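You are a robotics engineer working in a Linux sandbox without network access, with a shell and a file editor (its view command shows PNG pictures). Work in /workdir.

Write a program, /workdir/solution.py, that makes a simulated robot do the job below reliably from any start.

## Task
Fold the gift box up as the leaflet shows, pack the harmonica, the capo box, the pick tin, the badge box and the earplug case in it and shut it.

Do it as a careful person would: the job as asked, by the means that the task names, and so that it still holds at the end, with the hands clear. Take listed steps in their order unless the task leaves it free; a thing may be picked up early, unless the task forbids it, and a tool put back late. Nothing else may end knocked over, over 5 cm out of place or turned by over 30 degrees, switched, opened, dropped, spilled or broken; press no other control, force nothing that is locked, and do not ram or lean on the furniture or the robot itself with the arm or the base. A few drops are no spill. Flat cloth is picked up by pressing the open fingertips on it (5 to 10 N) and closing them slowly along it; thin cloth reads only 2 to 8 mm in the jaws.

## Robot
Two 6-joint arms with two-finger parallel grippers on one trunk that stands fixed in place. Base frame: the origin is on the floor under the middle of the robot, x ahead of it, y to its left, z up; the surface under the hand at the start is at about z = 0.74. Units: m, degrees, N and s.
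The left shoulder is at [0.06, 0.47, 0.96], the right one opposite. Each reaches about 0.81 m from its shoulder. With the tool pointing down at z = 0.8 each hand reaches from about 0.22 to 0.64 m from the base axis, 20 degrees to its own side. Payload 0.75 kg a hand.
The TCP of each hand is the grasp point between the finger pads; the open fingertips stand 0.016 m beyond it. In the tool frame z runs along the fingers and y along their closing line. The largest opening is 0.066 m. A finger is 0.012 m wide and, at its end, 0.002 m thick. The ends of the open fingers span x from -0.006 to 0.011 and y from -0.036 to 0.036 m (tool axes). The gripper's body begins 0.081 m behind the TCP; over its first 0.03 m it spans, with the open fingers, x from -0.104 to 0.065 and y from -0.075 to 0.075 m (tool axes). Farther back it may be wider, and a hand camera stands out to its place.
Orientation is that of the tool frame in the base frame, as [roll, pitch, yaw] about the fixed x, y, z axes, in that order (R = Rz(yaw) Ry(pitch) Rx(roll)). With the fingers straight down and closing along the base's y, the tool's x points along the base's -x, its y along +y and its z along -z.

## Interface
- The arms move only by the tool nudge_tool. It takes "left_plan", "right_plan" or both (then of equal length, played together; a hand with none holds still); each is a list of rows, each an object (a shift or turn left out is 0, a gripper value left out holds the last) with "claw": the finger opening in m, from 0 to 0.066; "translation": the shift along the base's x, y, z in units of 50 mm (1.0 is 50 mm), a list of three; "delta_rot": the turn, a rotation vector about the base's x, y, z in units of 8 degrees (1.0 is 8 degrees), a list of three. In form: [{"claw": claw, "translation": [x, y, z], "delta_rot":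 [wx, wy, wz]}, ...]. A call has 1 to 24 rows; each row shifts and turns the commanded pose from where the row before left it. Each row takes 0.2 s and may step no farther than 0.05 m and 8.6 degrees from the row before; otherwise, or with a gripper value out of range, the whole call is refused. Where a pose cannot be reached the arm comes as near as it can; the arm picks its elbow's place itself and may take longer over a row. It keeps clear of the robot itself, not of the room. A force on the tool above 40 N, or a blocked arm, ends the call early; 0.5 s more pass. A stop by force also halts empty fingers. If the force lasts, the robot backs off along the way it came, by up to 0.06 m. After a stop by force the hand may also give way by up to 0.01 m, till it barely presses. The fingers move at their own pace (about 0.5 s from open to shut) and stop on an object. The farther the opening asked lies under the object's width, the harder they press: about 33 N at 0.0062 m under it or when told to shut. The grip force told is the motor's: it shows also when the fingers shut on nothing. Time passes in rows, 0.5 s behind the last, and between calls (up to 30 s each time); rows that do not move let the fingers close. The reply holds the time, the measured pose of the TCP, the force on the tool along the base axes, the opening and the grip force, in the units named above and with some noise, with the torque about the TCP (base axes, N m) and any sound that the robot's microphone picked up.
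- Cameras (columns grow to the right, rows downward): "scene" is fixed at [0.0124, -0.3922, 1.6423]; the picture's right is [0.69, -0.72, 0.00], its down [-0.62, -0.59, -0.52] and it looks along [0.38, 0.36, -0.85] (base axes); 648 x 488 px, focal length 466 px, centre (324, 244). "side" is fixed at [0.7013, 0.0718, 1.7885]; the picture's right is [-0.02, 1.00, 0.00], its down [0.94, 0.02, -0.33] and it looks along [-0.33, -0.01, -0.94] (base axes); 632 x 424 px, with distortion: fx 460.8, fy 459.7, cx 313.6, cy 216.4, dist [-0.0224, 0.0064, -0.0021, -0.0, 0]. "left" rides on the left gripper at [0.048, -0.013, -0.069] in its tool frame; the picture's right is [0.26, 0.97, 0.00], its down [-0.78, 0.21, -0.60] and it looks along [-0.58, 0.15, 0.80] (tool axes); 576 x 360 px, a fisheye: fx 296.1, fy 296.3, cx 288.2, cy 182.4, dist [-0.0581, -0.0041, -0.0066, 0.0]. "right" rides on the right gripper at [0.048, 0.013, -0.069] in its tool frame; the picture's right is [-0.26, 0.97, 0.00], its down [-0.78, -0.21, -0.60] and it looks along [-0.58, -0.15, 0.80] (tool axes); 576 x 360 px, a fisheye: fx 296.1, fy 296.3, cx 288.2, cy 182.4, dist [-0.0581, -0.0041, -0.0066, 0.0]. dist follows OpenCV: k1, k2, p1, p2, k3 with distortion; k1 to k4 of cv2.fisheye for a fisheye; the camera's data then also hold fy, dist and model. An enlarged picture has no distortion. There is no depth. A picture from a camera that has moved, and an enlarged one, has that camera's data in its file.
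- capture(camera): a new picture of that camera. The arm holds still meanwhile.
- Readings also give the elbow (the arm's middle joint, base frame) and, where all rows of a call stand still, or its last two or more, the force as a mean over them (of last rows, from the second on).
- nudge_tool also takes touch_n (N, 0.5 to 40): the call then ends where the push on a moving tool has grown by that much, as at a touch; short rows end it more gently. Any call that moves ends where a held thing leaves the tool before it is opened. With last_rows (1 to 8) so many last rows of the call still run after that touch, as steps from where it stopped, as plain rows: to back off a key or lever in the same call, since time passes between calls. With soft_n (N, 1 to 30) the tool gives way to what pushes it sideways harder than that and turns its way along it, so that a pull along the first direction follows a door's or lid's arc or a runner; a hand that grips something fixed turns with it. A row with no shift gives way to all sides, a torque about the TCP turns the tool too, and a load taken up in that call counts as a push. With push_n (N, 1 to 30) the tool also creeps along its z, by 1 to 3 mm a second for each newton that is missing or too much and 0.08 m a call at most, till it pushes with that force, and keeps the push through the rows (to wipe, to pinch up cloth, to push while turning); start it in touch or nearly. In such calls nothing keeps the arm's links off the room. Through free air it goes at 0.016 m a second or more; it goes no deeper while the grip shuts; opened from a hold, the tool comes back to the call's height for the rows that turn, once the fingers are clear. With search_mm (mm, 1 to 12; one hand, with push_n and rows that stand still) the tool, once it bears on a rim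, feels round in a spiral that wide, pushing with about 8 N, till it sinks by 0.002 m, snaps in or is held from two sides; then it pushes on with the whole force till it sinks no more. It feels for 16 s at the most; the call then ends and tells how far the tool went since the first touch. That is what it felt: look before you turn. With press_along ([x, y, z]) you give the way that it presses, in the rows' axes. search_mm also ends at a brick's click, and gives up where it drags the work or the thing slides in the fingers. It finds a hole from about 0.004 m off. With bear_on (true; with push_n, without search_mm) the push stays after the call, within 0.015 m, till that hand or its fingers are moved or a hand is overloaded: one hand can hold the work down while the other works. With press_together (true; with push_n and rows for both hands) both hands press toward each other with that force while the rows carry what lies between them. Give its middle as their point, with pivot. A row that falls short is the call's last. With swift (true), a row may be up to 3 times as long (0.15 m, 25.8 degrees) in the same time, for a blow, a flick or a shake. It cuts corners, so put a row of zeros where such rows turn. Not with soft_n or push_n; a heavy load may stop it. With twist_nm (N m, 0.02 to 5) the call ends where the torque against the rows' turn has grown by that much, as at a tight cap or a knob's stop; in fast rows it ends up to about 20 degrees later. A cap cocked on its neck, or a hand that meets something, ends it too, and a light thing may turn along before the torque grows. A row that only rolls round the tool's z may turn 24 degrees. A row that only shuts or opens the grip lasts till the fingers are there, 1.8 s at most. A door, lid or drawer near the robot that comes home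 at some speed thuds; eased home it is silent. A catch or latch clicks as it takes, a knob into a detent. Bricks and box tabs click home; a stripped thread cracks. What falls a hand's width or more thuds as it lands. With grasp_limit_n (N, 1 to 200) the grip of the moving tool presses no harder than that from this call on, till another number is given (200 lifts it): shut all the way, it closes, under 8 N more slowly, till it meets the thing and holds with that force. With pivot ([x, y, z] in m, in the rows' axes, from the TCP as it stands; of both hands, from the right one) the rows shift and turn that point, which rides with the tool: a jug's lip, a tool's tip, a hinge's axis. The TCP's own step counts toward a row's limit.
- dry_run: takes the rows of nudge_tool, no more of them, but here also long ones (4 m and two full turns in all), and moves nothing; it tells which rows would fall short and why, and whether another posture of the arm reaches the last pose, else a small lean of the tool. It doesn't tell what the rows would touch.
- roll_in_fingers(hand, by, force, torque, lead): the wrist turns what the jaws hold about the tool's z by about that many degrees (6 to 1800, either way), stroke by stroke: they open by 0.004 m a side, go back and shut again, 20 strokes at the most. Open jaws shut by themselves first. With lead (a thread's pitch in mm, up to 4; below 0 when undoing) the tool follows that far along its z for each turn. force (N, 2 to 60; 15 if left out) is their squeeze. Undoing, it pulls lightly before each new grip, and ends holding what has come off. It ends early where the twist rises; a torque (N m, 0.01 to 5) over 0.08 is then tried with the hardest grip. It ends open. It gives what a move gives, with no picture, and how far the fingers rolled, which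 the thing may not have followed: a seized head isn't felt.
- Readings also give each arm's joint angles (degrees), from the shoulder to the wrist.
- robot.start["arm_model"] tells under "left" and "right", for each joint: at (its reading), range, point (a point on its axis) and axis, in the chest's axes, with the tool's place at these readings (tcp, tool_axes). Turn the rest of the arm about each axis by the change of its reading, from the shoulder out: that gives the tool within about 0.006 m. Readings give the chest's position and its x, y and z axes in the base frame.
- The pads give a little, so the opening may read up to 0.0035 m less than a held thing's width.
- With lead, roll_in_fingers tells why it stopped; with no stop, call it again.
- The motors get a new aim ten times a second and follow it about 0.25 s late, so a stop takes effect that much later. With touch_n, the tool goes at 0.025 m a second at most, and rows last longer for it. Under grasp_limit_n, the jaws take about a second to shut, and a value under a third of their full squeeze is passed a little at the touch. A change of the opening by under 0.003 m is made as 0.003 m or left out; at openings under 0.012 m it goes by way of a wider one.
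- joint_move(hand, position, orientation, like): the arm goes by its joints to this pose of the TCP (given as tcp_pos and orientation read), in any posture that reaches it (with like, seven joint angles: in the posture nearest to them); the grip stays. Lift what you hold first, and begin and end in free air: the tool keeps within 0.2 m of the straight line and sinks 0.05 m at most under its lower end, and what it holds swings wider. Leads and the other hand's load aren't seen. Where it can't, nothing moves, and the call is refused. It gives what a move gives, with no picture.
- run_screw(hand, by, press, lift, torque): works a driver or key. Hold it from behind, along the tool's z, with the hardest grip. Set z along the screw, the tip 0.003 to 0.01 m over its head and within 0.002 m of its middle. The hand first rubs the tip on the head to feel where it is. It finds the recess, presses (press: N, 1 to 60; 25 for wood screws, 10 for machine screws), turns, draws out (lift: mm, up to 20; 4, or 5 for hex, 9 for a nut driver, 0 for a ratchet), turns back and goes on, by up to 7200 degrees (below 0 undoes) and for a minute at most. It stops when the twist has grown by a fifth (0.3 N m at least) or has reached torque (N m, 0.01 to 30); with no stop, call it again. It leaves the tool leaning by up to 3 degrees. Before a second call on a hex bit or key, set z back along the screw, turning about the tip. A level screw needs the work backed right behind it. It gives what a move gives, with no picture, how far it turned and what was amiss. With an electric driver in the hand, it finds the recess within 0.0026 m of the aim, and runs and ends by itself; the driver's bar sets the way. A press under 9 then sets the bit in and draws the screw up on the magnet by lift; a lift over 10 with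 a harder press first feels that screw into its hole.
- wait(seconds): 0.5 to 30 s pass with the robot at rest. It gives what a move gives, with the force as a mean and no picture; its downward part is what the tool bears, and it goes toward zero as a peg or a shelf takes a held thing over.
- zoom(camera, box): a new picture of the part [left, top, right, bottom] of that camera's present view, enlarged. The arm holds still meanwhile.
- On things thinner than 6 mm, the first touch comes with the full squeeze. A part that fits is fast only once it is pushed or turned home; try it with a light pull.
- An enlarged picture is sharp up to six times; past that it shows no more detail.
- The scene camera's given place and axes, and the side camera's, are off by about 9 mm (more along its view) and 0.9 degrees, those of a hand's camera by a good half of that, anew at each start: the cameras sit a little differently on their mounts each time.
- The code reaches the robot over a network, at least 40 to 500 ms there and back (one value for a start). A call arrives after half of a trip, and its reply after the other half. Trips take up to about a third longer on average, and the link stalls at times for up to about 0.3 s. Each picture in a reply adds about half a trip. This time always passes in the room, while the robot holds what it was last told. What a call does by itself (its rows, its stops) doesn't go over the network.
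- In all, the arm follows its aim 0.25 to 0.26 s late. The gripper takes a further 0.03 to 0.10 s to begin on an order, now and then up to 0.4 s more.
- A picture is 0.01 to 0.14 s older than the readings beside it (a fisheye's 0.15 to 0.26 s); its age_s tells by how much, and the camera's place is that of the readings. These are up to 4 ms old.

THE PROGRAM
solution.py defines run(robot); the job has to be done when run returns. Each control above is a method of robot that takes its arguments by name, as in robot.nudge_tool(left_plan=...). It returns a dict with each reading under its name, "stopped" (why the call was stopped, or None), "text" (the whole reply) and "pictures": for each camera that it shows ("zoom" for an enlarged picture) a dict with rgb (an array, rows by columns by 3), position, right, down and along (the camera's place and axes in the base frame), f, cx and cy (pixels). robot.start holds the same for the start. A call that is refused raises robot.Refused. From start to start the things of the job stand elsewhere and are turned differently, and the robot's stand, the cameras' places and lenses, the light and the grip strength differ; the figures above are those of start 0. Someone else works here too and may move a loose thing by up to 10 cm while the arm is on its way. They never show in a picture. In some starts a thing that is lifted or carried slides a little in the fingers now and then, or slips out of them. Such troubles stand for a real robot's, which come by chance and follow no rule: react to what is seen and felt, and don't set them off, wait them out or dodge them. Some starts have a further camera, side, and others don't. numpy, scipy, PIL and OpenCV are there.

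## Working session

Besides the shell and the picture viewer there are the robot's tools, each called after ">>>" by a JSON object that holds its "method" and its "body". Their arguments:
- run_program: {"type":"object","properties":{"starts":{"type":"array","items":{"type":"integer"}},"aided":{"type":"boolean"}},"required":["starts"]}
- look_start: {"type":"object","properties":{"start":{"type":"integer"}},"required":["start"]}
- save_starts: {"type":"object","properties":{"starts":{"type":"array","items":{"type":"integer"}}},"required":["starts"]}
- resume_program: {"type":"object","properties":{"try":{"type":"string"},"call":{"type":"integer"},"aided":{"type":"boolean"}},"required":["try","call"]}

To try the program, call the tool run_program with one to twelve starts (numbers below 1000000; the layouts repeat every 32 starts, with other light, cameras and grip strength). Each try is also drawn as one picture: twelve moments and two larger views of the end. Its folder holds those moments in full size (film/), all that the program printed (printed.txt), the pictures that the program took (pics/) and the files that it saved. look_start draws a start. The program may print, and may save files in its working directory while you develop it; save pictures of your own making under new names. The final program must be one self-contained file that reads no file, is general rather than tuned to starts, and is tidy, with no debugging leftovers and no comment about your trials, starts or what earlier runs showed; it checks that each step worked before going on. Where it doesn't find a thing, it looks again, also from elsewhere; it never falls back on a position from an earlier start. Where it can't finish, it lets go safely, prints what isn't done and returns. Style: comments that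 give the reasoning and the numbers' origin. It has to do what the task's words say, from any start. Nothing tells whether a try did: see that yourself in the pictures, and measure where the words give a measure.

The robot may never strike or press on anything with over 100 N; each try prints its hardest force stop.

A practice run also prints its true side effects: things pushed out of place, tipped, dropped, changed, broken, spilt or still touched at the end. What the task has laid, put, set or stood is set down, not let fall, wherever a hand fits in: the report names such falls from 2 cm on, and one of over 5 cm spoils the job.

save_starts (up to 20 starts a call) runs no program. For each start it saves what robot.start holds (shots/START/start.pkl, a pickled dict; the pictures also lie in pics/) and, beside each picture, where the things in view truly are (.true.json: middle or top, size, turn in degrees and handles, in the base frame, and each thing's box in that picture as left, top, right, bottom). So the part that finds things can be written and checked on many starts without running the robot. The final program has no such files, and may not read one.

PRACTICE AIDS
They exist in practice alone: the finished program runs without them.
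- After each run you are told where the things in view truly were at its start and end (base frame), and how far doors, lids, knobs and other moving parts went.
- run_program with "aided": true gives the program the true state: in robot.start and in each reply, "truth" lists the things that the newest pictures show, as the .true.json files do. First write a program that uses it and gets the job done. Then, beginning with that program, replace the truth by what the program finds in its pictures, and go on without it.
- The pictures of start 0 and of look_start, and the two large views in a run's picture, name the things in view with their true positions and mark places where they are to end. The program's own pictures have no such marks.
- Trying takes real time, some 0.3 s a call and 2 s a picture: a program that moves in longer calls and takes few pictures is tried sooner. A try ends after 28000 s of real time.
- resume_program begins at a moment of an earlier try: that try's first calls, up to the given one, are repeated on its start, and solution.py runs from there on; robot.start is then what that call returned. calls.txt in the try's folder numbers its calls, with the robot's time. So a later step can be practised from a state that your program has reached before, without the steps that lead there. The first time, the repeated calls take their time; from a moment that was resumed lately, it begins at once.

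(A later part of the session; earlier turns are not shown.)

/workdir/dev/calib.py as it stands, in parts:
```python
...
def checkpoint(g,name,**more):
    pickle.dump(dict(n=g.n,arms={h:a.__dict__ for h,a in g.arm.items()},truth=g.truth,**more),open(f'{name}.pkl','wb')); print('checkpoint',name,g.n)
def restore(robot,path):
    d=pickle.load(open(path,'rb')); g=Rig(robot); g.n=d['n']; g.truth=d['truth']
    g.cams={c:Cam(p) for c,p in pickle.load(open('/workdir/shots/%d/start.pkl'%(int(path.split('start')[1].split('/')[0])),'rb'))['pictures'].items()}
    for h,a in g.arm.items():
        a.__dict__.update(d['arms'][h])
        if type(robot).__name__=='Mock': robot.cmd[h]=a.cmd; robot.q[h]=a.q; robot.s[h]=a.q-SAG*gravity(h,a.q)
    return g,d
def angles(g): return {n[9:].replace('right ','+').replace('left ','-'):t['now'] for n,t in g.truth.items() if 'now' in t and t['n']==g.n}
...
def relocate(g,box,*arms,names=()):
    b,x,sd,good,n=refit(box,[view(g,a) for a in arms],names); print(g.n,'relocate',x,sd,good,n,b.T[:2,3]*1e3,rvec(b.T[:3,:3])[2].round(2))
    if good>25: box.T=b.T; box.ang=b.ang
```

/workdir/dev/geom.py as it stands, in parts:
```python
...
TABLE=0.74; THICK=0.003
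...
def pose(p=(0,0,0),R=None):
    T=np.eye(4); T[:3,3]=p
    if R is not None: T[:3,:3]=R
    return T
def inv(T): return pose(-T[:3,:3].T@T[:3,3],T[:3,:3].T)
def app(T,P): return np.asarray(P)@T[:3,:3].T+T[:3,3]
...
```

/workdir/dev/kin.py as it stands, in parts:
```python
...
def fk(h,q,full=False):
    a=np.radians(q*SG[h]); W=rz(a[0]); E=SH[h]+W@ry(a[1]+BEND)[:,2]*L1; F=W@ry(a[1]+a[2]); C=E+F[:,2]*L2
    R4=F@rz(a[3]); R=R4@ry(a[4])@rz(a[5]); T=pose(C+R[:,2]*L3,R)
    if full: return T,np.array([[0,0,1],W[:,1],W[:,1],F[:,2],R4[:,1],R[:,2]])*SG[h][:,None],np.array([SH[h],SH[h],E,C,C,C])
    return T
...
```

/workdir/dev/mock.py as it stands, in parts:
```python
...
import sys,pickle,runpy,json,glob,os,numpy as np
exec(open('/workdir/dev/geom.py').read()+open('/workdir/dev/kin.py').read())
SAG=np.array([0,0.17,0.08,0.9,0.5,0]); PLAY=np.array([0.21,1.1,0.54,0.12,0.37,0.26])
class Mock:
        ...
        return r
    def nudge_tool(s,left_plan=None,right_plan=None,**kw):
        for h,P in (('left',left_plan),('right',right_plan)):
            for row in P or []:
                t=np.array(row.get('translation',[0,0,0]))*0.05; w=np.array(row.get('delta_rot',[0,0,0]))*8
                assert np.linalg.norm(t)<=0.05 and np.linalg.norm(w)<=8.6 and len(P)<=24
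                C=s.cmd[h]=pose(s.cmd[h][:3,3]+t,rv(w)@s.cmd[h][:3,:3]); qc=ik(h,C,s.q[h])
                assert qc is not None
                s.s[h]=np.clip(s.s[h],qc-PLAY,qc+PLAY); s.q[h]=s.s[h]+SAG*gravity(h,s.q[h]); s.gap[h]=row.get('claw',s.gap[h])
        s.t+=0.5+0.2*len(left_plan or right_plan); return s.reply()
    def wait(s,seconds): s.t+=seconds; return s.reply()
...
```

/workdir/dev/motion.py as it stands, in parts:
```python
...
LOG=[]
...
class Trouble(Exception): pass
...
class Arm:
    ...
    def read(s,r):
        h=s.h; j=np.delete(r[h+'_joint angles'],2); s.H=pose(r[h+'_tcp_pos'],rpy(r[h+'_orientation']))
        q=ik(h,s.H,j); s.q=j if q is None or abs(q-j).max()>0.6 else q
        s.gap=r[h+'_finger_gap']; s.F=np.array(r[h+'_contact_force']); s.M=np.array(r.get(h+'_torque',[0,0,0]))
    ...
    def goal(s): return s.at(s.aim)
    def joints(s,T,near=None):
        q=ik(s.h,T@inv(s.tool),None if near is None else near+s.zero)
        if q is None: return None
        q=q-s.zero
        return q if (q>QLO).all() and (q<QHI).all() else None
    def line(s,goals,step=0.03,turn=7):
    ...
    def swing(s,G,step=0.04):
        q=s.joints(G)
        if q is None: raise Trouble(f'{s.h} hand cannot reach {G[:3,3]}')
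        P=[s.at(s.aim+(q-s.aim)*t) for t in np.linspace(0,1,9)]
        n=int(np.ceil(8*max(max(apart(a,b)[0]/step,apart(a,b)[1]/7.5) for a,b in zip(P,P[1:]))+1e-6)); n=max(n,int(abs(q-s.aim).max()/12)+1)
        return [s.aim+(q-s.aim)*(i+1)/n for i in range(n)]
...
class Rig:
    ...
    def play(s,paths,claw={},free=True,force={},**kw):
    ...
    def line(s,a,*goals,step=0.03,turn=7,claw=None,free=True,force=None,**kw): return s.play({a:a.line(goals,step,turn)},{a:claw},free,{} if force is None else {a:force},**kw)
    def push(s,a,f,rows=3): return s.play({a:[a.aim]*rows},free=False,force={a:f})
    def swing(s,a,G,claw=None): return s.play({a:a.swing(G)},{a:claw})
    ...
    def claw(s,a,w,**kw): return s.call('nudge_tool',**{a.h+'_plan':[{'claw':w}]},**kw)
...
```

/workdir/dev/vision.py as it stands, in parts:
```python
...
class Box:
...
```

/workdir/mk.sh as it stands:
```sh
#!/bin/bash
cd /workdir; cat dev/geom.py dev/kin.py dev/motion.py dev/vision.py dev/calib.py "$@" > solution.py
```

```bash
cd /workdir; cat > dev/shape.py <<'E'
from scipy.spatial import cKDTree
def _box(x0,x1,y0,y1,z0,z1,d=8):
    G=np.stack(np.meshgrid(*[np.linspace(a,b,int((b-a)/d)+2) for a,b in ((x0,x1),(y0,y1),(z0,z1))]),-1).reshape(-1,3)
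    return G[(G==[x0,y0,z0]).any(1)|(G==[x1,y1,z1]).any(1)]/1e3
BODY={'bar':_box(-22,22,-75,75,-111,-81),'d405':_box(-104,-20,-22,22,-135,-88),'fish':_box(20,65,-30,30,-100,-62),'motor':_box(-35,35,-35,35,-170,-111)}
def finger_pts(gap):
    P=[]
    for s in (1,-1):
        for d in np.arange(0,97,4.):
            e=min(d,55)
            for x in np.linspace(-5-0.376*e,5+0.18*min(d,70),5):
                for y in (0.106*e,1.9+0.47*e): P.append([x+3.4,s*(gap*500+y),16-d])
    return np.array(P)/1e3
def arm_parts(h,q,gap):
    T,ax,pt=fk(h,q,True); parts={k:(app(T,v),0) for k,v in BODY.items()}; parts['finger']=(app(T,finger_pts(gap)),0)
    parts['wrist']=(np.linspace(pt[4],app(T,[0,0,-0.17]),4),0.035); parts['forearm']=(np.linspace(pt[2],pt[4],30),0.03); parts['upper']=(np.linspace(pt[1],pt[2],30),0.04)
    return parts
def clearances(q,gap):
    P={h:arm_parts(h,q[h],gap[h]) for h in q}; out={}
    for a,(A,ra) in P['left'].items():
        t=cKDTree(A)
        for b,(B,rb) in P['right'].items():
            if np.linalg.norm(A.mean(0)-B.mean(0))<0.33: out[f'L{a}-R{b}']=t.query(B,distance_upper_bound=0.12)[0].min()-ra-rb
    for h in P:
        for a,(A,r) in P[h].items():
            if a!='upper': out[f'{h[0]}{a}-platform']=np.hypot(np.maximum(A[:,0]-0.17,0),np.maximum(A[:,2]-0.835,0)).min()-r
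            if a!='finger': out[f'{h[0]}{a}-table']=A[:,2].min()-r-0.743
            out[f'{h[0]}{a}-leaflet']=(0.60-A[:,0]+np.maximum(A[:,2]-0.74,0)*0.2+10*(abs(A[:,1])>0.3)+10*(A[:,2]>0.98)).min()-r
    return out
E
python3 - <<'E'
s=open('/workdir/dev/mock.py').read()
s=s.replace("open('/workdir/dev/kin.py').read())","open('/workdir/dev/kin.py').read()+open('/workdir/dev/shape.py').read())")
s=s.replace("    def nudge_tool(s,left_plan=None,right_plan=None,**kw):\n        for h,P in (('left',left_plan),('right',right_plan)):\n            for row in P or []:",
"    def nudge_tool(s,left_plan=None,right_plan=None,**kw):\n        worst={}\n        for i in range(len(left_plan or right_plan)):\n          for h,P in (('left',left_plan),('right',right_plan)):\n            for row in (P or [])[i:i+1]:")
s=s.replace("        s.t+=0.5+0.2*len","""          for k,v in clearances(s.q,s.gap).items():
              if v<0.015: worst[k]=min(worst.get(k,1),round(v*1e3))
          for h,q in s.q.items():
              if abs(q[4])<12: worst[h+' q5']=round(q[4])
              if q[2]<30: worst[h+' q3']=round(q[2])
        if worst: print('   ## mock call',s.n+1+getattr(s,'n0',0),worst)
        s.t+=0.5+0.2*len""")
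open('/workdir/dev/mock.py','w').write(s)
s=open('/workdir/dev/calib.py').read()
s=s.replace("robot.cmd[h]=a.cmd;","robot.n0=g.n; robot.gap[h]=a.gap; robot.cmd[h]=a.cmd;")
open('/workdir/dev/calib.py','w').write(s)
E
cat > dev/fold.py <<'E'
UP=np.array([0,0,1.])
def unit(v): v=np.asarray(v,float); return v/np.linalg.norm(v)
def cs(a): return np.cos(np.radians(a)),np.sin(np.radians(a))
class Job:
    def __init__(s,g,box):
        s.g=g; s.box=box; s.m=1 if box.T[1,1]>0 else -1
        s.front,s.rear=(g.R,g.L) if s.m>0 else (g.L,g.R)
    def vec(s,v): return s.box.T[:3,:3]@(np.asarray(v,float)*[s.m,1,1])
    def pt(s,p): return s.box.T[:3,3]+s.vec(p)/1e3
    def local(s,p): return app(inv(s.box.T),p)*[s.m,1,1]*1e3
    def hand(s,p,z,top,finger=None,gap=0):
        z=unit(s.vec(z)); x=-s.vec(top); x=unit(x-z*(x@z)); y=np.cross(z,x)
        side=0 if finger is None else np.sign(y@s.vec(finger))
        return pose(s.pt(p)-side*y*gap/2e3,np.array([x,y,z]).T)
    def say(s,a,tag):
        g=s.g; b=g.truth.get('gift box',{}); e=a.now()[:3,3]-a.goal()[:3,3]
        print(g.n,tag,'err',(e*1e3).round().astype(int),f'gap {a.gap*1e3:.1f} grip {g.last[a.h+"_grasp_force"]:.0f}',b.get('centre'),b.get('yaw'),' '.join(f'{k}:{v:.0f}' for k,v in angles(g).items() if abs(v)>1))
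    def go(s,a,T,claw=None,height=0.12):
        g=s.g; here=a.goal(); z=max(TABLE+height,0)
        def raised(T): return pose(UP*max(z-T[2,3],0))@T
        Q=a.line([raised(here)]) if here[2,3]<z-0.002 else []
        keep=a.aim
        if Q: a.aim=Q[-1]
        Q+=a.swing(raised(T)); a.aim=Q[-1]
        if T[2,3]<z-0.002: Q+=a.line([T])
        a.aim=keep; g.play({a:Q},{a:claw})
    def hold(s,a,p,z,top,force=16):
        g=s.g; p=np.array(p,float); s.go(a,s.hand(p+[0,0,12],z,top),claw=0)
        g.line(a,s.hand(p+[0,0,2],z,top),step=0.005,free=False); a.point=np.zeros(3); g.push(a,-force*UP)
    def let_go(s,a,rise=0.03):
        s.g.line(a,pose(UP*rise)@a.goal(),step=0.01,force=[0,0,0],free=False)
    def crease(s,a,H,out,length,top,inset,tilt=0,strokes=6):
        g=s.g; H=np.array(H,float); out=np.array(out,float); top=np.array(top,float); along=np.cross(UP,out)
        def at(lean,gap,z=2):
            c,n=cs(lean); d=out*n-UP*c; d=d*cs(tilt)[0]+along*cs(tilt)[1]
            y=out*c+UP*n; x=np.cross(y,d); x*=np.sign(x@top)
            return s.hand(H-out*inset+UP*(z+5*abs(cs(tilt)[1])),d,x,-out,gap)
        now=[-1.8,66]
        def move(lean,gap,claw=None):
            n=int(max(abs(lean-now[0])/5,abs(gap-now[1])/10))+1; S=np.linspace(now,[lean,gap],n+1)[1:]; now[:]=lean,gap
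            T=at(lean,gap); a.point=app(inv(T),s.pt(H-out*inset+UP*2)); Q=[a.aim]
            for l,w in S: Q+=[a.joints(at(l,w),Q[-1])]
            if any(q is None for q in Q): raise Trouble('crease out of reach')
            g.play({a:Q[1:]},{a:claw},free=False)
        s.go(a,at(-1.8,66,10),claw=0.066); g.line(a,at(-1.8,66),step=0.004,free=False)
        a.point=app(inv(a.goal()),s.pt(H-out*inset)); g.push(a,-14*UP); s.say(a,'pressed')
        for i in range(strokes):
            g.claw(a,0.0,grasp_limit_n=8); s.say(a,'pinch')
            if a.gap<0.012: move(-1.8,a.gap*1e3); move(20,a.gap*1e3); s.say(a,'clamp'); move(0,a.gap*1e3); break
            move(-1.8,a.gap*1e3); move(22 if i==0 else 45,a.gap*1e3); s.say(a,'lean')
            if a.gap<0.03: move(10,a.gap*1e3)
            move(min(now[0],25),66,0.066); move(-1.8,66)
        move(0,66,0.066); s.let_go(a,0.07); s.say(a,'raised')
    def overbend(s,a,H,out,length,top,start,end,tilt=0):
        g=s.g; H=np.array(H,float); out=np.array(out,float); along=np.cross(UP,out); r=length-14
        d=-UP*cs(tilt)[0]+along*cs(tilt)[1]
        def at(t,r=r,more=0):
            c,n=cs(t); return s.hand(H+out*(r*c+1.5*n+more)+UP*(1.5+r*n-1.5*c),d,top,out,66)
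        s.go(a,at(start,more=length*0.3*cs(start)[0]+8),claw=0.066)
        g.line(a,*[at(t) for t in np.arange(start,end,10)],at(end),step=0.01,free=False); s.say(a,'over')
        return at
E
cat > dev/e11.py <<'E'
def run(robot):
    g,d=restore(robot,'/workdir/runs/008_start23/cal.pkl'); box=Box(d['T']); j=Job(g,box); F,B=j.front,j.rear
    try:
        j.crease(F,(-96.5,-30,0),(-1,0,0),53,(0,1,0),6.5)
        g.swing(F,j.hand((0,-60,150),(0,0.2,-1),(0,1,0))); relocate(g,box,F,names=['side-'])
        j.crease(F,(96.5,-40,0),(1,0,0),53,(0,1,0),6.5,tilt=8)
        g.swing(F,j.hand((0,-60,150),(0,0.2,-1),(0,1,0))); relocate(g,box,F,names=['side-','side+'])
        checkpoint(g,'c',T=box.T)
    finally: pickle.dump(LOG,open('log.pkl','wb'))
E
sed -i 's#dev/calib.py "#dev/calib.py dev/fold.py "#' mk.sh; ./mk.sh dev/e11.py; python3 dev/mock.py 23 | cut -c1-150| tail -30
```

```text
   ## mock call 49 {'rbar-platform': 1}
49 pressed err [-4 -7 -8] gap 66.0 grip 0 [0.388, -0.06, 0.741] -4.0 
   ## mock call 50 {'rbar-platform': 1}
50 pinch err [-4 -7 -8] gap 0.0 grip 0 [0.388, -0.06, 0.741] -4.0 
52 clamp err [-2 -4 -9] gap 0.0 grip 0 [0.388, -0.06, 0.741] -4.0 
55 raised err [0 1 1] gap 66.0 grip 0 [0.388, -0.06, 0.741] -4.0 
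57 relocate [-1.31 72.18 -2.65  3.42] [5.23 2.6  1.23 9.59] 11 17 [388.41   8.77] -6.94
60 pressed err [ -6  -5 -14] gap 66.0 grip 0 [0.388, -0.06, 0.741] -4.0 
61 pinch err [ -6  -5 -14] gap 0.0 grip 0 [0.388, -0.06, 0.741] -4.0 
63 clamp err [ -9  -9 -16] gap 0.0 grip 0 [0.388, -0.06, 0.741] -4.0 
66 raised err [0 1 1] gap 66.0 grip 0 [0.388, -0.06, 0.741] -4.0 
68 relocate [-1.47 61.39 -2.91  5.06  0.  ] [ 5.42  2.92  1.29 10.13 15.  ] 12 18 [388.25  -2.02] -7.2
checkpoint c 68
calls 22 time 30.999999999999996
```

```bash
cd /workdir && ls && ls dev runs && cat mk.sh && wc -l dev/*.py && cat dev/geom.py dev/kin.py
```

```text
dev
mk.sh
mont.py
pics
runs
shots
solution.py
start0
tmp
dev:
base.py
calib.py
e1.py
e10.py
e11.py
e2.py
e3.py
e4.py
e5.py
e6.py
e7.py
e8.py
e9.py
fold.py
geom.py
kin.py
mock.py
motion.py
shape.py
vision.py

runs:
003_start9
004_start14
005_start23
006_start14
007_start14
008_start23
009_start23
010_start23
011_start23
012_start23
013_start23
014_start23
015_start23
016_start23
017_start23
018_start23
019_start23
020_start23
021_start23
#!/bin/bash
cd /workdir; cat dev/geom.py dev/kin.py dev/motion.py dev/vision.py dev/calib.py dev/fold.py "$@" > solution.py
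   37 dev/base.py
   53 dev/calib.py
   17 dev/e1.py
   20 dev/e10.py
    9 dev/e11.py
   18 dev/e2.py
   22 dev/e3.py
   12 dev/e4.py
   16 dev/e5.py
   18 dev/e6.py
   21 dev/e7.py
   17 dev/e8.py
   26 dev/e9.py
   61 dev/fold.py
   61 dev/geom.py
   26 dev/kin.py
   40 dev/mock.py
  112 dev/motion.py
   29 dev/shape.py
  117 dev/vision.py
  732 total
import numpy as np, cv2
from scipy.spatial.transform import Rotation as Rot
from scipy.optimize import least_squares
from scipy import ndimage
TABLE=0.74; THICK=0.003
def rpy(o): return Rot.from_euler('xyz',o,degrees=True).as_matrix()
def rv(v): return cv2.Rodrigues(np.radians(np.asarray(v,float)))[0]
def rvec(R): return np.degrees(Rot.from_matrix(R).as_rotvec())
def pose(p=(0,0,0),R=None):
    T=np.eye(4); T[:3,3]=p
    if R is not None: T[:3,:3]=R
    return T
def inv(T): return pose(-T[:3,:3].T@T[:3,3],T[:3,:3].T)
def app(T,P): return np.asarray(P)@T[:3,:3].T+T[:3,3]
def about(p,v): R=rv(v); return pose(np.asarray(p)-R@p,R)
def mirror(P): return [(-x,y) for x,y in P[::-1]]
def both(P): return P+mirror(P)
_side=[(96.5,-74),(149.6,-74),(149.6,74),(96.5,74)]
_earb=[(100,73.3),(147.8,73.3),(147.8,113.6),(137.7,133.3),(100,133.3)]
_earf=[(x,-y) for x,y in _earb[::-1]]
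_wing=[(91.8,136.5),(94,136.6),(101,138.3),(110,143.8),(119.3,154),(128,167.5),(137.2,185.4),(137.2,248.6),(91.8,266.9)]
_tab=[(37.6,-191.3),(68.6,-191.3),(71.3,-188.2),(35,-188.2)]
PANELS={ # name: parent, pivot, axis, outline (mm, counter-clockwise)
 'base':(None,None,None,both([(96.5,-76.5),(96.5,76.5)])),
 'side+':('base',(96.5,0),(0,-1),_side),'side-':('base',(-96.5,0),(0,1),mirror(_side)),
 'front ear+':('side+',(0,-73.3),(-1,0),_earf),'front ear-':('side-',(0,-73.3),(-1,0),mirror(_earf)),
 'back ear+':('side+',(0,73.3),(1,0),_earb),'back ear-':('side-',(0,73.3),(1,0),mirror(_earb)),
 'front':('base',(0,-76.5),(-1,0),both([(98.2,-131),(98.2,-76.5)])),
 'top':('front',(0,-129.5),(-1,0),both([(94,-136.4),(94,-129.5)])),
 'inner':('top',(0,-136.4),(-1,0),both([(90.7,-188.2),(94,-136.4)])),
 'tab+':('inner',(0,0),(1,0),_tab),'tab-':('inner',(0,0),(1,0),mirror(_tab)),
 'back':('base',(0,76.5),(1,0),both([(96.7,76.5),(96.7,130.3)])),
 'lid':('back',(0,129.6),(1,0),both([(93,129.6),(93,273.6)])),
 'wing+':('lid',(91.8,0),(0,-1),_wing),'wing-':('lid',(-91.8,0),(0,1),mirror(_wing)),
 'flap':('lid',(0,272.7),(1,0),both([(87.5,272.7),(75.7,318)])),
}
class Cam:
    def __init__(s,c):
        s.T=pose(c['position'],Rot.from_matrix(np.array([c['right'],c['down'],c['along']]).T).as_matrix())
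        s.f=np.array([c['f'],c.get('fy',c['f'])]); s.c=np.array([c['cx'],c['cy']]); s.k=np.array(c.get('dist',np.zeros(5)),float); s.fish=c.get('model')=='fisheye'
        s.rgb=c.get('rgb')
    def px(s,Q):
        Q=np.asarray(Q,float); k=s.k
        if s.fish:
            r=np.hypot(Q[...,0],Q[...,1])+1e-12; t=np.minimum(np.arctan2(r,Q[...,2]),1.35); t2=t*t
            m=Q[...,:2]*(t*(1+t2*(k[0]+t2*(k[1]+t2*(k[2]+t2*k[3]))))/r)[...,None]
        else:
            m=Q[...,:2]/np.maximum(Q[...,2:],1e-3); x,y=m[...,0],m[...,1]; r2=np.minimum(x*x+y*y,2); g=1+r2*(k[0]+r2*(k[1]+r2*k[4]))
            m=np.stack([x*g+2*k[2]*x*y+k[3]*(r2+2*x*x),y*g+k[2]*(r2+2*y*y)+2*k[3]*x*y],-1)
        return m*s.f+s.c
    def project(s,P,T=None): return s.px(app(inv(s.T if T is None else T),P))
    def ray(s,uv):
        uv=np.asarray(uv,float); m=(uv-s.c)/s.f; k=s.k
        if s.fish:
            d=np.linalg.norm(m,axis=-1)+1e-12; t=d.copy()
            for _ in range(12):
                t2=t*t; t=np.minimum(d/(1+t2*(k[0]+t2*(k[1]+t2*(k[2]+t2*k[3])))),1.35)
            return np.concatenate([m*(np.sin(t)/d)[...,None],np.cos(t)[...,None]],-1)
        Q=np.concatenate([m,np.ones_like(m[...,:1])],-1)
        for _ in range(6): Q[...,:2]+=(uv-s.px(Q))/s.f
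        return Q/np.linalg.norm(Q,axis=-1,keepdims=True)
def rz(a): c,s=np.cos(a),np.sin(a); return np.array([[c,-s,0],[s,c,0],[0,0,1]])
def ry(a): c,s=np.cos(a),np.sin(a); return np.array([[c,0,s],[0,1,0],[-s,0,c]])
L1=np.hypot(0.06,0.3); BEND=np.arctan2(0.06,0.3); L2=0.3; L3=0.1997
SH={'left':np.array([0.06,0.47,0.96]),'right':np.array([0.06,-0.47,0.96])}
SG={'left':np.array([-1,1,1,-1,1,-1.]),'right':np.ones(6)}
def fk(h,q,full=False):
    a=np.radians(q*SG[h]); W=rz(a[0]); E=SH[h]+W@ry(a[1]+BEND)[:,2]*L1; F=W@ry(a[1]+a[2]); C=E+F[:,2]*L2
    R4=F@rz(a[3]); R=R4@ry(a[4])@rz(a[5]); T=pose(C+R[:,2]*L3,R)
    if full: return T,np.array([[0,0,1],W[:,1],W[:,1],F[:,2],R4[:,1],R[:,2]])*SG[h][:,None],np.array([SH[h],SH[h],E,C,C,C])
    return T
def ik(h,T,near=None):
    C=T[:3,3]-T[:3,2]*L3-SH[h]; d=np.linalg.norm(C)
    if d>L1+L2-1e-4: return None
    a0=np.arctan2(C[1],C[0]); up=np.arccos(C[2]/d)-np.arccos((L1*L1+d*d-L2*L2)/(2*L1*d))
    a1=up-BEND; a2=np.pi-np.arccos((L1*L1+L2*L2-d*d)/(2*L1*L2))+BEND
    M=(rz(a0)@ry(a1+a2)).T@T[:3,:3]
    q=np.degrees([a0,a1,a2,np.arctan2(M[1,2],M[0,2]),np.arccos(np.clip(M[2,2],-1,1)),np.arctan2(M[2,1],-M[2,0])])*SG[h]
    if near is not None:
        alt=q*[1,1,1,1,-1,1]+[0,0,0,180,0,180]
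        q,alt=[near+(c-near+180)%360-180 for c in (q,alt)]
        if abs(alt-near).sum()<abs(q-near).sum(): q=alt
    return q
def gravity(h,q):
    T,ax,pt=fk(h,q,True)
    masses=[(1,0.79,pt[1]+(pt[2]-pt[1])*0.7),(2,0.32,pt[2]+(pt[4]-pt[2])*0.35),(3,0.41,pt[2]+(pt[4]-pt[2])*0.85),(4,0.12,app(T,[0,0,-0.155])),(5,0.85,app(T,[-0.02,0,-0.1]))]
    return np.array([sum(ax[j]@np.cross(c-pt[j],[0,0,-9.81*m]) for k,m,c in masses if k>=j) for j in range(6)])
```

```bash
cd /workdir && cat dev/motion.py dev/fold.py dev/e11.py
```

```text
import pickle
np.set_printoptions(precision=2,suppress=True,linewidth=200)
LOG=[]
DOWN=np.diag([-1.,1,-1]); TIP=0.016
QLO=np.array([-170,-100,4,-170,-100,-170.]); QHI=np.array([170,67,175,170,121,170.])
SAG=np.array([0,0.17,0.08,0.9,0.5,0]); PLAY=np.array([0.21,1.1,0.54,0.12,0.37,0.26])
GIVE=np.array([0.33,0.17,0.17,0.7,0.7,3.0])
class Trouble(Exception): pass
def tool(az,tilt,spin=0):
    return rv([0,0,az])@rv([0,-tilt,0])@DOWN@rv([0,0,spin])
def blend(A,B,t): return pose(A[:3,3]*(1-t)+B[:3,3]*t,rv(rvec(B[:3,:3]@A[:3,:3].T)*t)@A[:3,:3])
def apart(A,B): return np.linalg.norm(A[:3,3]-B[:3,3]),np.linalg.norm(rvec(B[:3,:3]@A[:3,:3].T))
class Arm:
    def __init__(s,h,r):
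        s.h=h; s.zero=np.zeros(6); s.tool=pose([0,0,TIP]); s.read(r)
        s.qc=s.q-SAG*gravity(h,s.q); s.cmd=fk(h,s.qc); s.aim=s.q.copy(); s.way=np.zeros(6)
        s.lag=np.stack([np.zeros(6),SAG,-PLAY],1); s.cov=np.array([np.diag([.3,.3*g,.3*f])**2 for g,f in zip(SAG,PLAY)]); s.rest=np.zeros(6); s.force=np.zeros(3); s.point=np.zeros(3)
        s.mount=inv(s.now())@Cam(r['pictures'][h]).T if h in r['pictures'] else None
    def read(s,r):
        h=s.h; j=np.delete(r[h+'_joint angles'],2); s.H=pose(r[h+'_tcp_pos'],rpy(r[h+'_orientation']))
        q=ik(h,s.H,j); s.q=j if q is None or abs(q-j).max()>0.6 else q
        s.gap=r[h+'_finger_gap']; s.F=np.array(r[h+'_contact_force']); s.M=np.array(r.get(h+'_torque',[0,0,0]))
    def at(s,q): return fk(s.h,q+s.zero)@s.tool
    def now(s): return s.at(s.q)
    def goal(s): return s.at(s.aim)
    def joints(s,T,near=None):
        q=ik(s.h,T@inv(s.tool),None if near is None else near+s.zero)
        if q is None: return None
        q=q-s.zero
        return q if (q>QLO).all() and (q<QHI).all() else None
    def line(s,goals,step=0.03,turn=7):
        Q=[]; T=s.goal(); q=s.aim
        for G in goals:
            d,a=apart(T,G); n=max(1,int(np.ceil(max(d/step,a/turn)-1e-6)))
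            for i in range(n):
                q=s.joints(blend(T,G,(i+1)/n),q)
                if q is None: raise Trouble(f'{s.h} hand cannot reach {G[:3,3]}')
                Q.append(q)
            T=G
        return Q
    def swing(s,G,step=0.04):
        q=s.joints(G)
        if q is None: raise Trouble(f'{s.h} hand cannot reach {G[:3,3]}')
        P=[s.at(s.aim+(q-s.aim)*t) for t in np.linspace(0,1,9)]
        n=int(np.ceil(8*max(max(apart(a,b)[0]/step,apart(a,b)[1]/7.5) for a,b in zip(P,P[1:]))+1e-6)); n=max(n,int(abs(q-s.aim).max()/12)+1)
        return [s.aim+(q-s.aim)*(i+1)/n for i in range(n)]
    def feats(s,q): return np.stack([np.ones(6),gravity(s.h,q),s.way],1)
    def order(s,q,f):
        s.way=np.clip(s.way+(q-s.aim)/0.12,-1,1); s.aim=q
        _,ax,pt=fk(s.h,q,True); load=(ax*np.cross(app(s.at(q),s.point)-pt,f)).sum(1)
        return q-(s.lag*s.feats(q)).sum(1)-s.rest+GIVE*load
    def learn(s):
        X=s.feats(s.q); e=s.q-s.qc-(s.lag*X).sum(1)
        for j in range(6):
            s.cov[j][0,0]+=0.01**2
            k=s.cov[j]@X[j]/(X[j]@s.cov[j]@X[j]+0.25**2); s.lag[j]+=k*e[j]; s.cov[j]-=np.outer(k,X[j]@s.cov[j])
class Rig:
    def __init__(s,robot):
        s.robot=robot; s.n=0; s.last=robot.start; s.arm={h:Arm(h,robot.start) for h in ('left','right')}
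        s.L,s.R=s.arm['left'],s.arm['right']; s.truth={}; s.note(robot.start)
    def note(s,r):
        for t in r.get('truth',[]): s.truth[t['name']]=dict(t,n=s.n)
    def call(s,name,**kw):
        r=getattr(s.robot,name)(**kw); s.n+=1; s.note(r)
        if 'left_tcp_pos' in r:
            s.last=r
            for a in s.arm.values(): a.read(r)
        odd=[l for l in r['text'].split('\n') if l and not l.startswith(('left_','right_','time','chest','taken','left joints','right joints')) and 'times; it has' not in l]
        if odd or r.get('stopped'): print(s.n,'!!',r.get('stopped'),odd)
        LOG.append((s.n,name,{h:(a.q,a.qc,a.aim,a.way,a.F,a.gap,a.now(),a.M,r.get('time')) for h,a in s.arm.items()},r.get('truth')))
        return r
    def play(s,paths,claw={},free=True,force={},**kw):
        n=max(len(Q) for Q in paths.values()); plans={a:[] for a in paths}
        for i in range(n):
            nxt={}
            for a,Q in paths.items():
                t=(i+1)*len(Q)/n; k=int(np.ceil(t-1e-9))-1
                if i==0: a.first=a.aim; a.f0=a.force; a.force=np.array(force.get(a,a.force),float)
                prev=Q[k-1] if k else a.first
                a.qc=a.order(prev+(Q[k]-prev)*(t-k),a.f0+(a.force-a.f0)*(i+1)/n); nxt[a]=fk(a.h,a.qc)
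            m=int(np.ceil(max(max(apart(a.cmd,T)[0]/0.049,apart(a.cmd,T)[1]/8.4,1e-3) for a,T in nxt.items())))
            for a,T in nxt.items():
                row={'translation':((T-a.cmd)[:3,3]/0.05/m).tolist(),'delta_rot':(rvec(T[:3,:3]@a.cmd[:3,:3].T)/8/m).tolist()}
                c=claw.get(a)
                if c is not None: row['claw']=float(c[i] if np.ndim(c) else c)
                plans[a]+=[row]*m; a.cmd=T
        n=len(next(iter(plans.values())))
        for i in range(0,n,24):
            r=s.call('nudge_tool',**{a.h+'_plan':p[i:i+24] for a,p in plans.items()},**kw)
            if r['stopped'] or 'out of reach' in r['text']: raise Trouble(r['text'])
        if free:
            for a in paths:
                if not a.force.any(): a.learn()
        return r
    def line(s,a,*goals,step=0.03,turn=7,claw=None,free=True,force=None,**kw): return s.play({a:a.line(goals,step,turn)},{a:claw},free,{} if force is None else {a:force},**kw)
    def push(s,a,f,rows=3): return s.play({a:[a.aim]*rows},free=False,force={a:f})
    def swing(s,a,G,claw=None): return s.play({a:a.swing(G)},{a:claw})
    def settle(s,a,tol=0.0008,tries=4):
        G=a.goal(); want=a.aim.copy()
        for i in range(tries):
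            if apart(a.now(),G)[0]<tol: break
            e=want-a.q; big=abs(e)>0.05; way=np.where(big,np.sign(e),a.way)
            same=way*a.way>0.99
            a.rest=np.where(same&big,a.q-a.qc-(a.lag*a.feats(a.q)).sum(1),np.where(big,0,a.rest)); a.way=way
            s.play({a:[want]},free=False)
        a.rest=np.zeros(6)
        return apart(a.now(),G)[0]
    def claw(s,a,w,**kw): return s.call('nudge_tool',**{a.h+'_plan':[{'claw':w}]},**kw)
    def snap(s,name): return Cam(s.call('capture',camera=name)['pictures'][name])
    def zoom(s,name,box): return Cam(s.call('zoom',camera=name,box=[int(v) for v in box])['pictures']['zoom'])
    def show(s,a,tag=''):
        T=a.now(); print(s.n,tag,a.h,'tip',T[:3,3]*1e3,'err',(T-a.goal())[:3,3]*1e3,'dq',a.q-a.aim,'F',a.F,'gap',a.gap)
UP=np.array([0,0,1.])
def unit(v): v=np.asarray(v,float); return v/np.linalg.norm(v)
def cs(a): return np.cos(np.radians(a)),np.sin(np.radians(a))
class Job:
    def __init__(s,g,box):
        s.g=g; s.box=box; s.m=1 if box.T[1,1]>0 else -1
        s.front,s.rear=(g.R,g.L) if s.m>0 else (g.L,g.R)
    def vec(s,v): return s.box.T[:3,:3]@(np.asarray(v,float)*[s.m,1,1])
    def pt(s,p): return s.box.T[:3,3]+s.vec(p)/1e3
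    def local(s,p): return app(inv(s.box.T),p)*[s.m,1,1]*1e3
    def hand(s,p,z,top,finger=None,gap=0):
        z=unit(s.vec(z)); x=-s.vec(top); x=unit(x-z*(x@z)); y=np.cross(z,x)
        side=0 if finger is None else np.sign(y@s.vec(finger))
        return pose(s.pt(p)-side*y*gap/2e3,np.array([x,y,z]).T)
    def say(s,a,tag):
        g=s.g; b=g.truth.get('gift box',{}); e=a.now()[:3,3]-a.goal()[:3,3]
        print(g.n,tag,'err',(e*1e3).round().astype(int),f'gap {a.gap*1e3:.1f} grip {g.last[a.h+"_grasp_force"]:.0f}',b.get('centre'),b.get('yaw'),' '.join(f'{k}:{v:.0f}' for k,v in angles(g).items() if abs(v)>1))
    def go(s,a,T,claw=None,height=0.12):
        g=s.g; here=a.goal(); z=max(TABLE+height,0)
        def raised(T): return pose(UP*max(z-T[2,3],0))@T
        Q=a.line([raised(here)]) if here[2,3]<z-0.002 else []
        keep=a.aim
        if Q: a.aim=Q[-1]
        Q+=a.swing(raised(T)); a.aim=Q[-1]
        if T[2,3]<z-0.002: Q+=a.line([T])
        a.aim=keep; g.play({a:Q},{a:claw})
    def hold(s,a,p,z,top,force=16):
        g=s.g; p=np.array(p,float); s.go(a,s.hand(p+[0,0,12],z,top),claw=0)
        g.line(a,s.hand(p+[0,0,2],z,top),step=0.005,free=False); a.point=np.zeros(3); g.push(a,-force*UP)
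    def let_go(s,a,rise=0.03):
        s.g.line(a,pose(UP*rise)@a.goal(),step=0.01,force=[0,0,0],free=False)
    def crease(s,a,H,out,length,top,inset,tilt=0,strokes=6):
        g=s.g; H=np.array(H,float); out=np.array(out,float); top=np.array(top,float); along=np.cross(UP,out)
        def at(lean,gap,z=2):
            c,n=cs(lean); d=out*n-UP*c; d=d*cs(tilt)[0]+along*cs(tilt)[1]
            y=out*c+UP*n; x=np.cross(y,d); x*=np.sign(x@top)
            return s.hand(H-out*inset+UP*(z+5*abs(cs(tilt)[1])),d,x,-out,gap)
        now=[-1.8,66]
        def move(lean,gap,claw=None):
            n=int(max(abs(lean-now[0])/5,abs(gap-now[1])/10))+1; S=np.linspace(now,[lean,gap],n+1)[1:]; now[:]=lean,gap
            T=at(lean,gap); a.point=app(inv(T),s.pt(H-out*inset+UP*2)); Q=[a.aim]
            for l,w in S: Q+=[a.joints(at(l,w),Q[-1])]
            if any(q is None for q in Q): raise Trouble('crease out of reach')
            g.play({a:Q[1:]},{a:claw},free=False)
        s.go(a,at(-1.8,66,10),claw=0.066); g.line(a,at(-1.8,66),step=0.004,free=False)
        a.point=app(inv(a.goal()),s.pt(H-out*inset)); g.push(a,-14*UP); s.say(a,'pressed')
        for i in range(strokes):
            g.claw(a,0.0,grasp_limit_n=8); s.say(a,'pinch')
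            if a.gap<0.012: move(-1.8,a.gap*1e3); move(20,a.gap*1e3); s.say(a,'clamp'); move(0,a.gap*1e3); break
            move(-1.8,a.gap*1e3); move(22 if i==0 else 45,a.gap*1e3); s.say(a,'lean')
            if a.gap<0.03: move(10,a.gap*1e3)
            move(min(now[0],25),66,0.066); move(-1.8,66)
        move(0,66,0.066); s.let_go(a,0.07); s.say(a,'raised')
    def overbend(s,a,H,out,length,top,start,end,tilt=0):
        g=s.g; H=np.array(H,float); out=np.array(out,float); along=np.cross(UP,out); r=length-14
        d=-UP*cs(tilt)[0]+along*cs(tilt)[1]
        def at(t,r=r,more=0):
            c,n=cs(t); return s.hand(H+out*(r*c+1.5*n+more)+UP*(1.5+r*n-1.5*c),d,top,out,66)
        s.go(a,at(start,more=length*0.3*cs(start)[0]+8),claw=0.066)
        g.line(a,*[at(t) for t in np.arange(start,end,10)],at(end),step=0.01,free=False); s.say(a,'over')
        return at
def run(robot):
    g,d=restore(robot,'/workdir/runs/008_start23/cal.pkl'); box=Box(d['T']); j=Job(g,box); F,B=j.front,j.rear
    try:
        j.crease(F,(-96.5,-30,0),(-1,0,0),53,(0,1,0),6.5)
        g.swing(F,j.hand((0,-60,150),(0,0.2,-1),(0,1,0))); relocate(g,box,F,names=['side-'])
        j.crease(F,(96.5,-40,0),(1,0,0),53,(0,1,0),6.5,tilt=8)
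        g.swing(F,j.hand((0,-60,150),(0,0.2,-1),(0,1,0))); relocate(g,box,F,names=['side-','side+'])
        checkpoint(g,'c',T=box.T)
    finally: pickle.dump(LOG,open('log.pkl','wb'))
```

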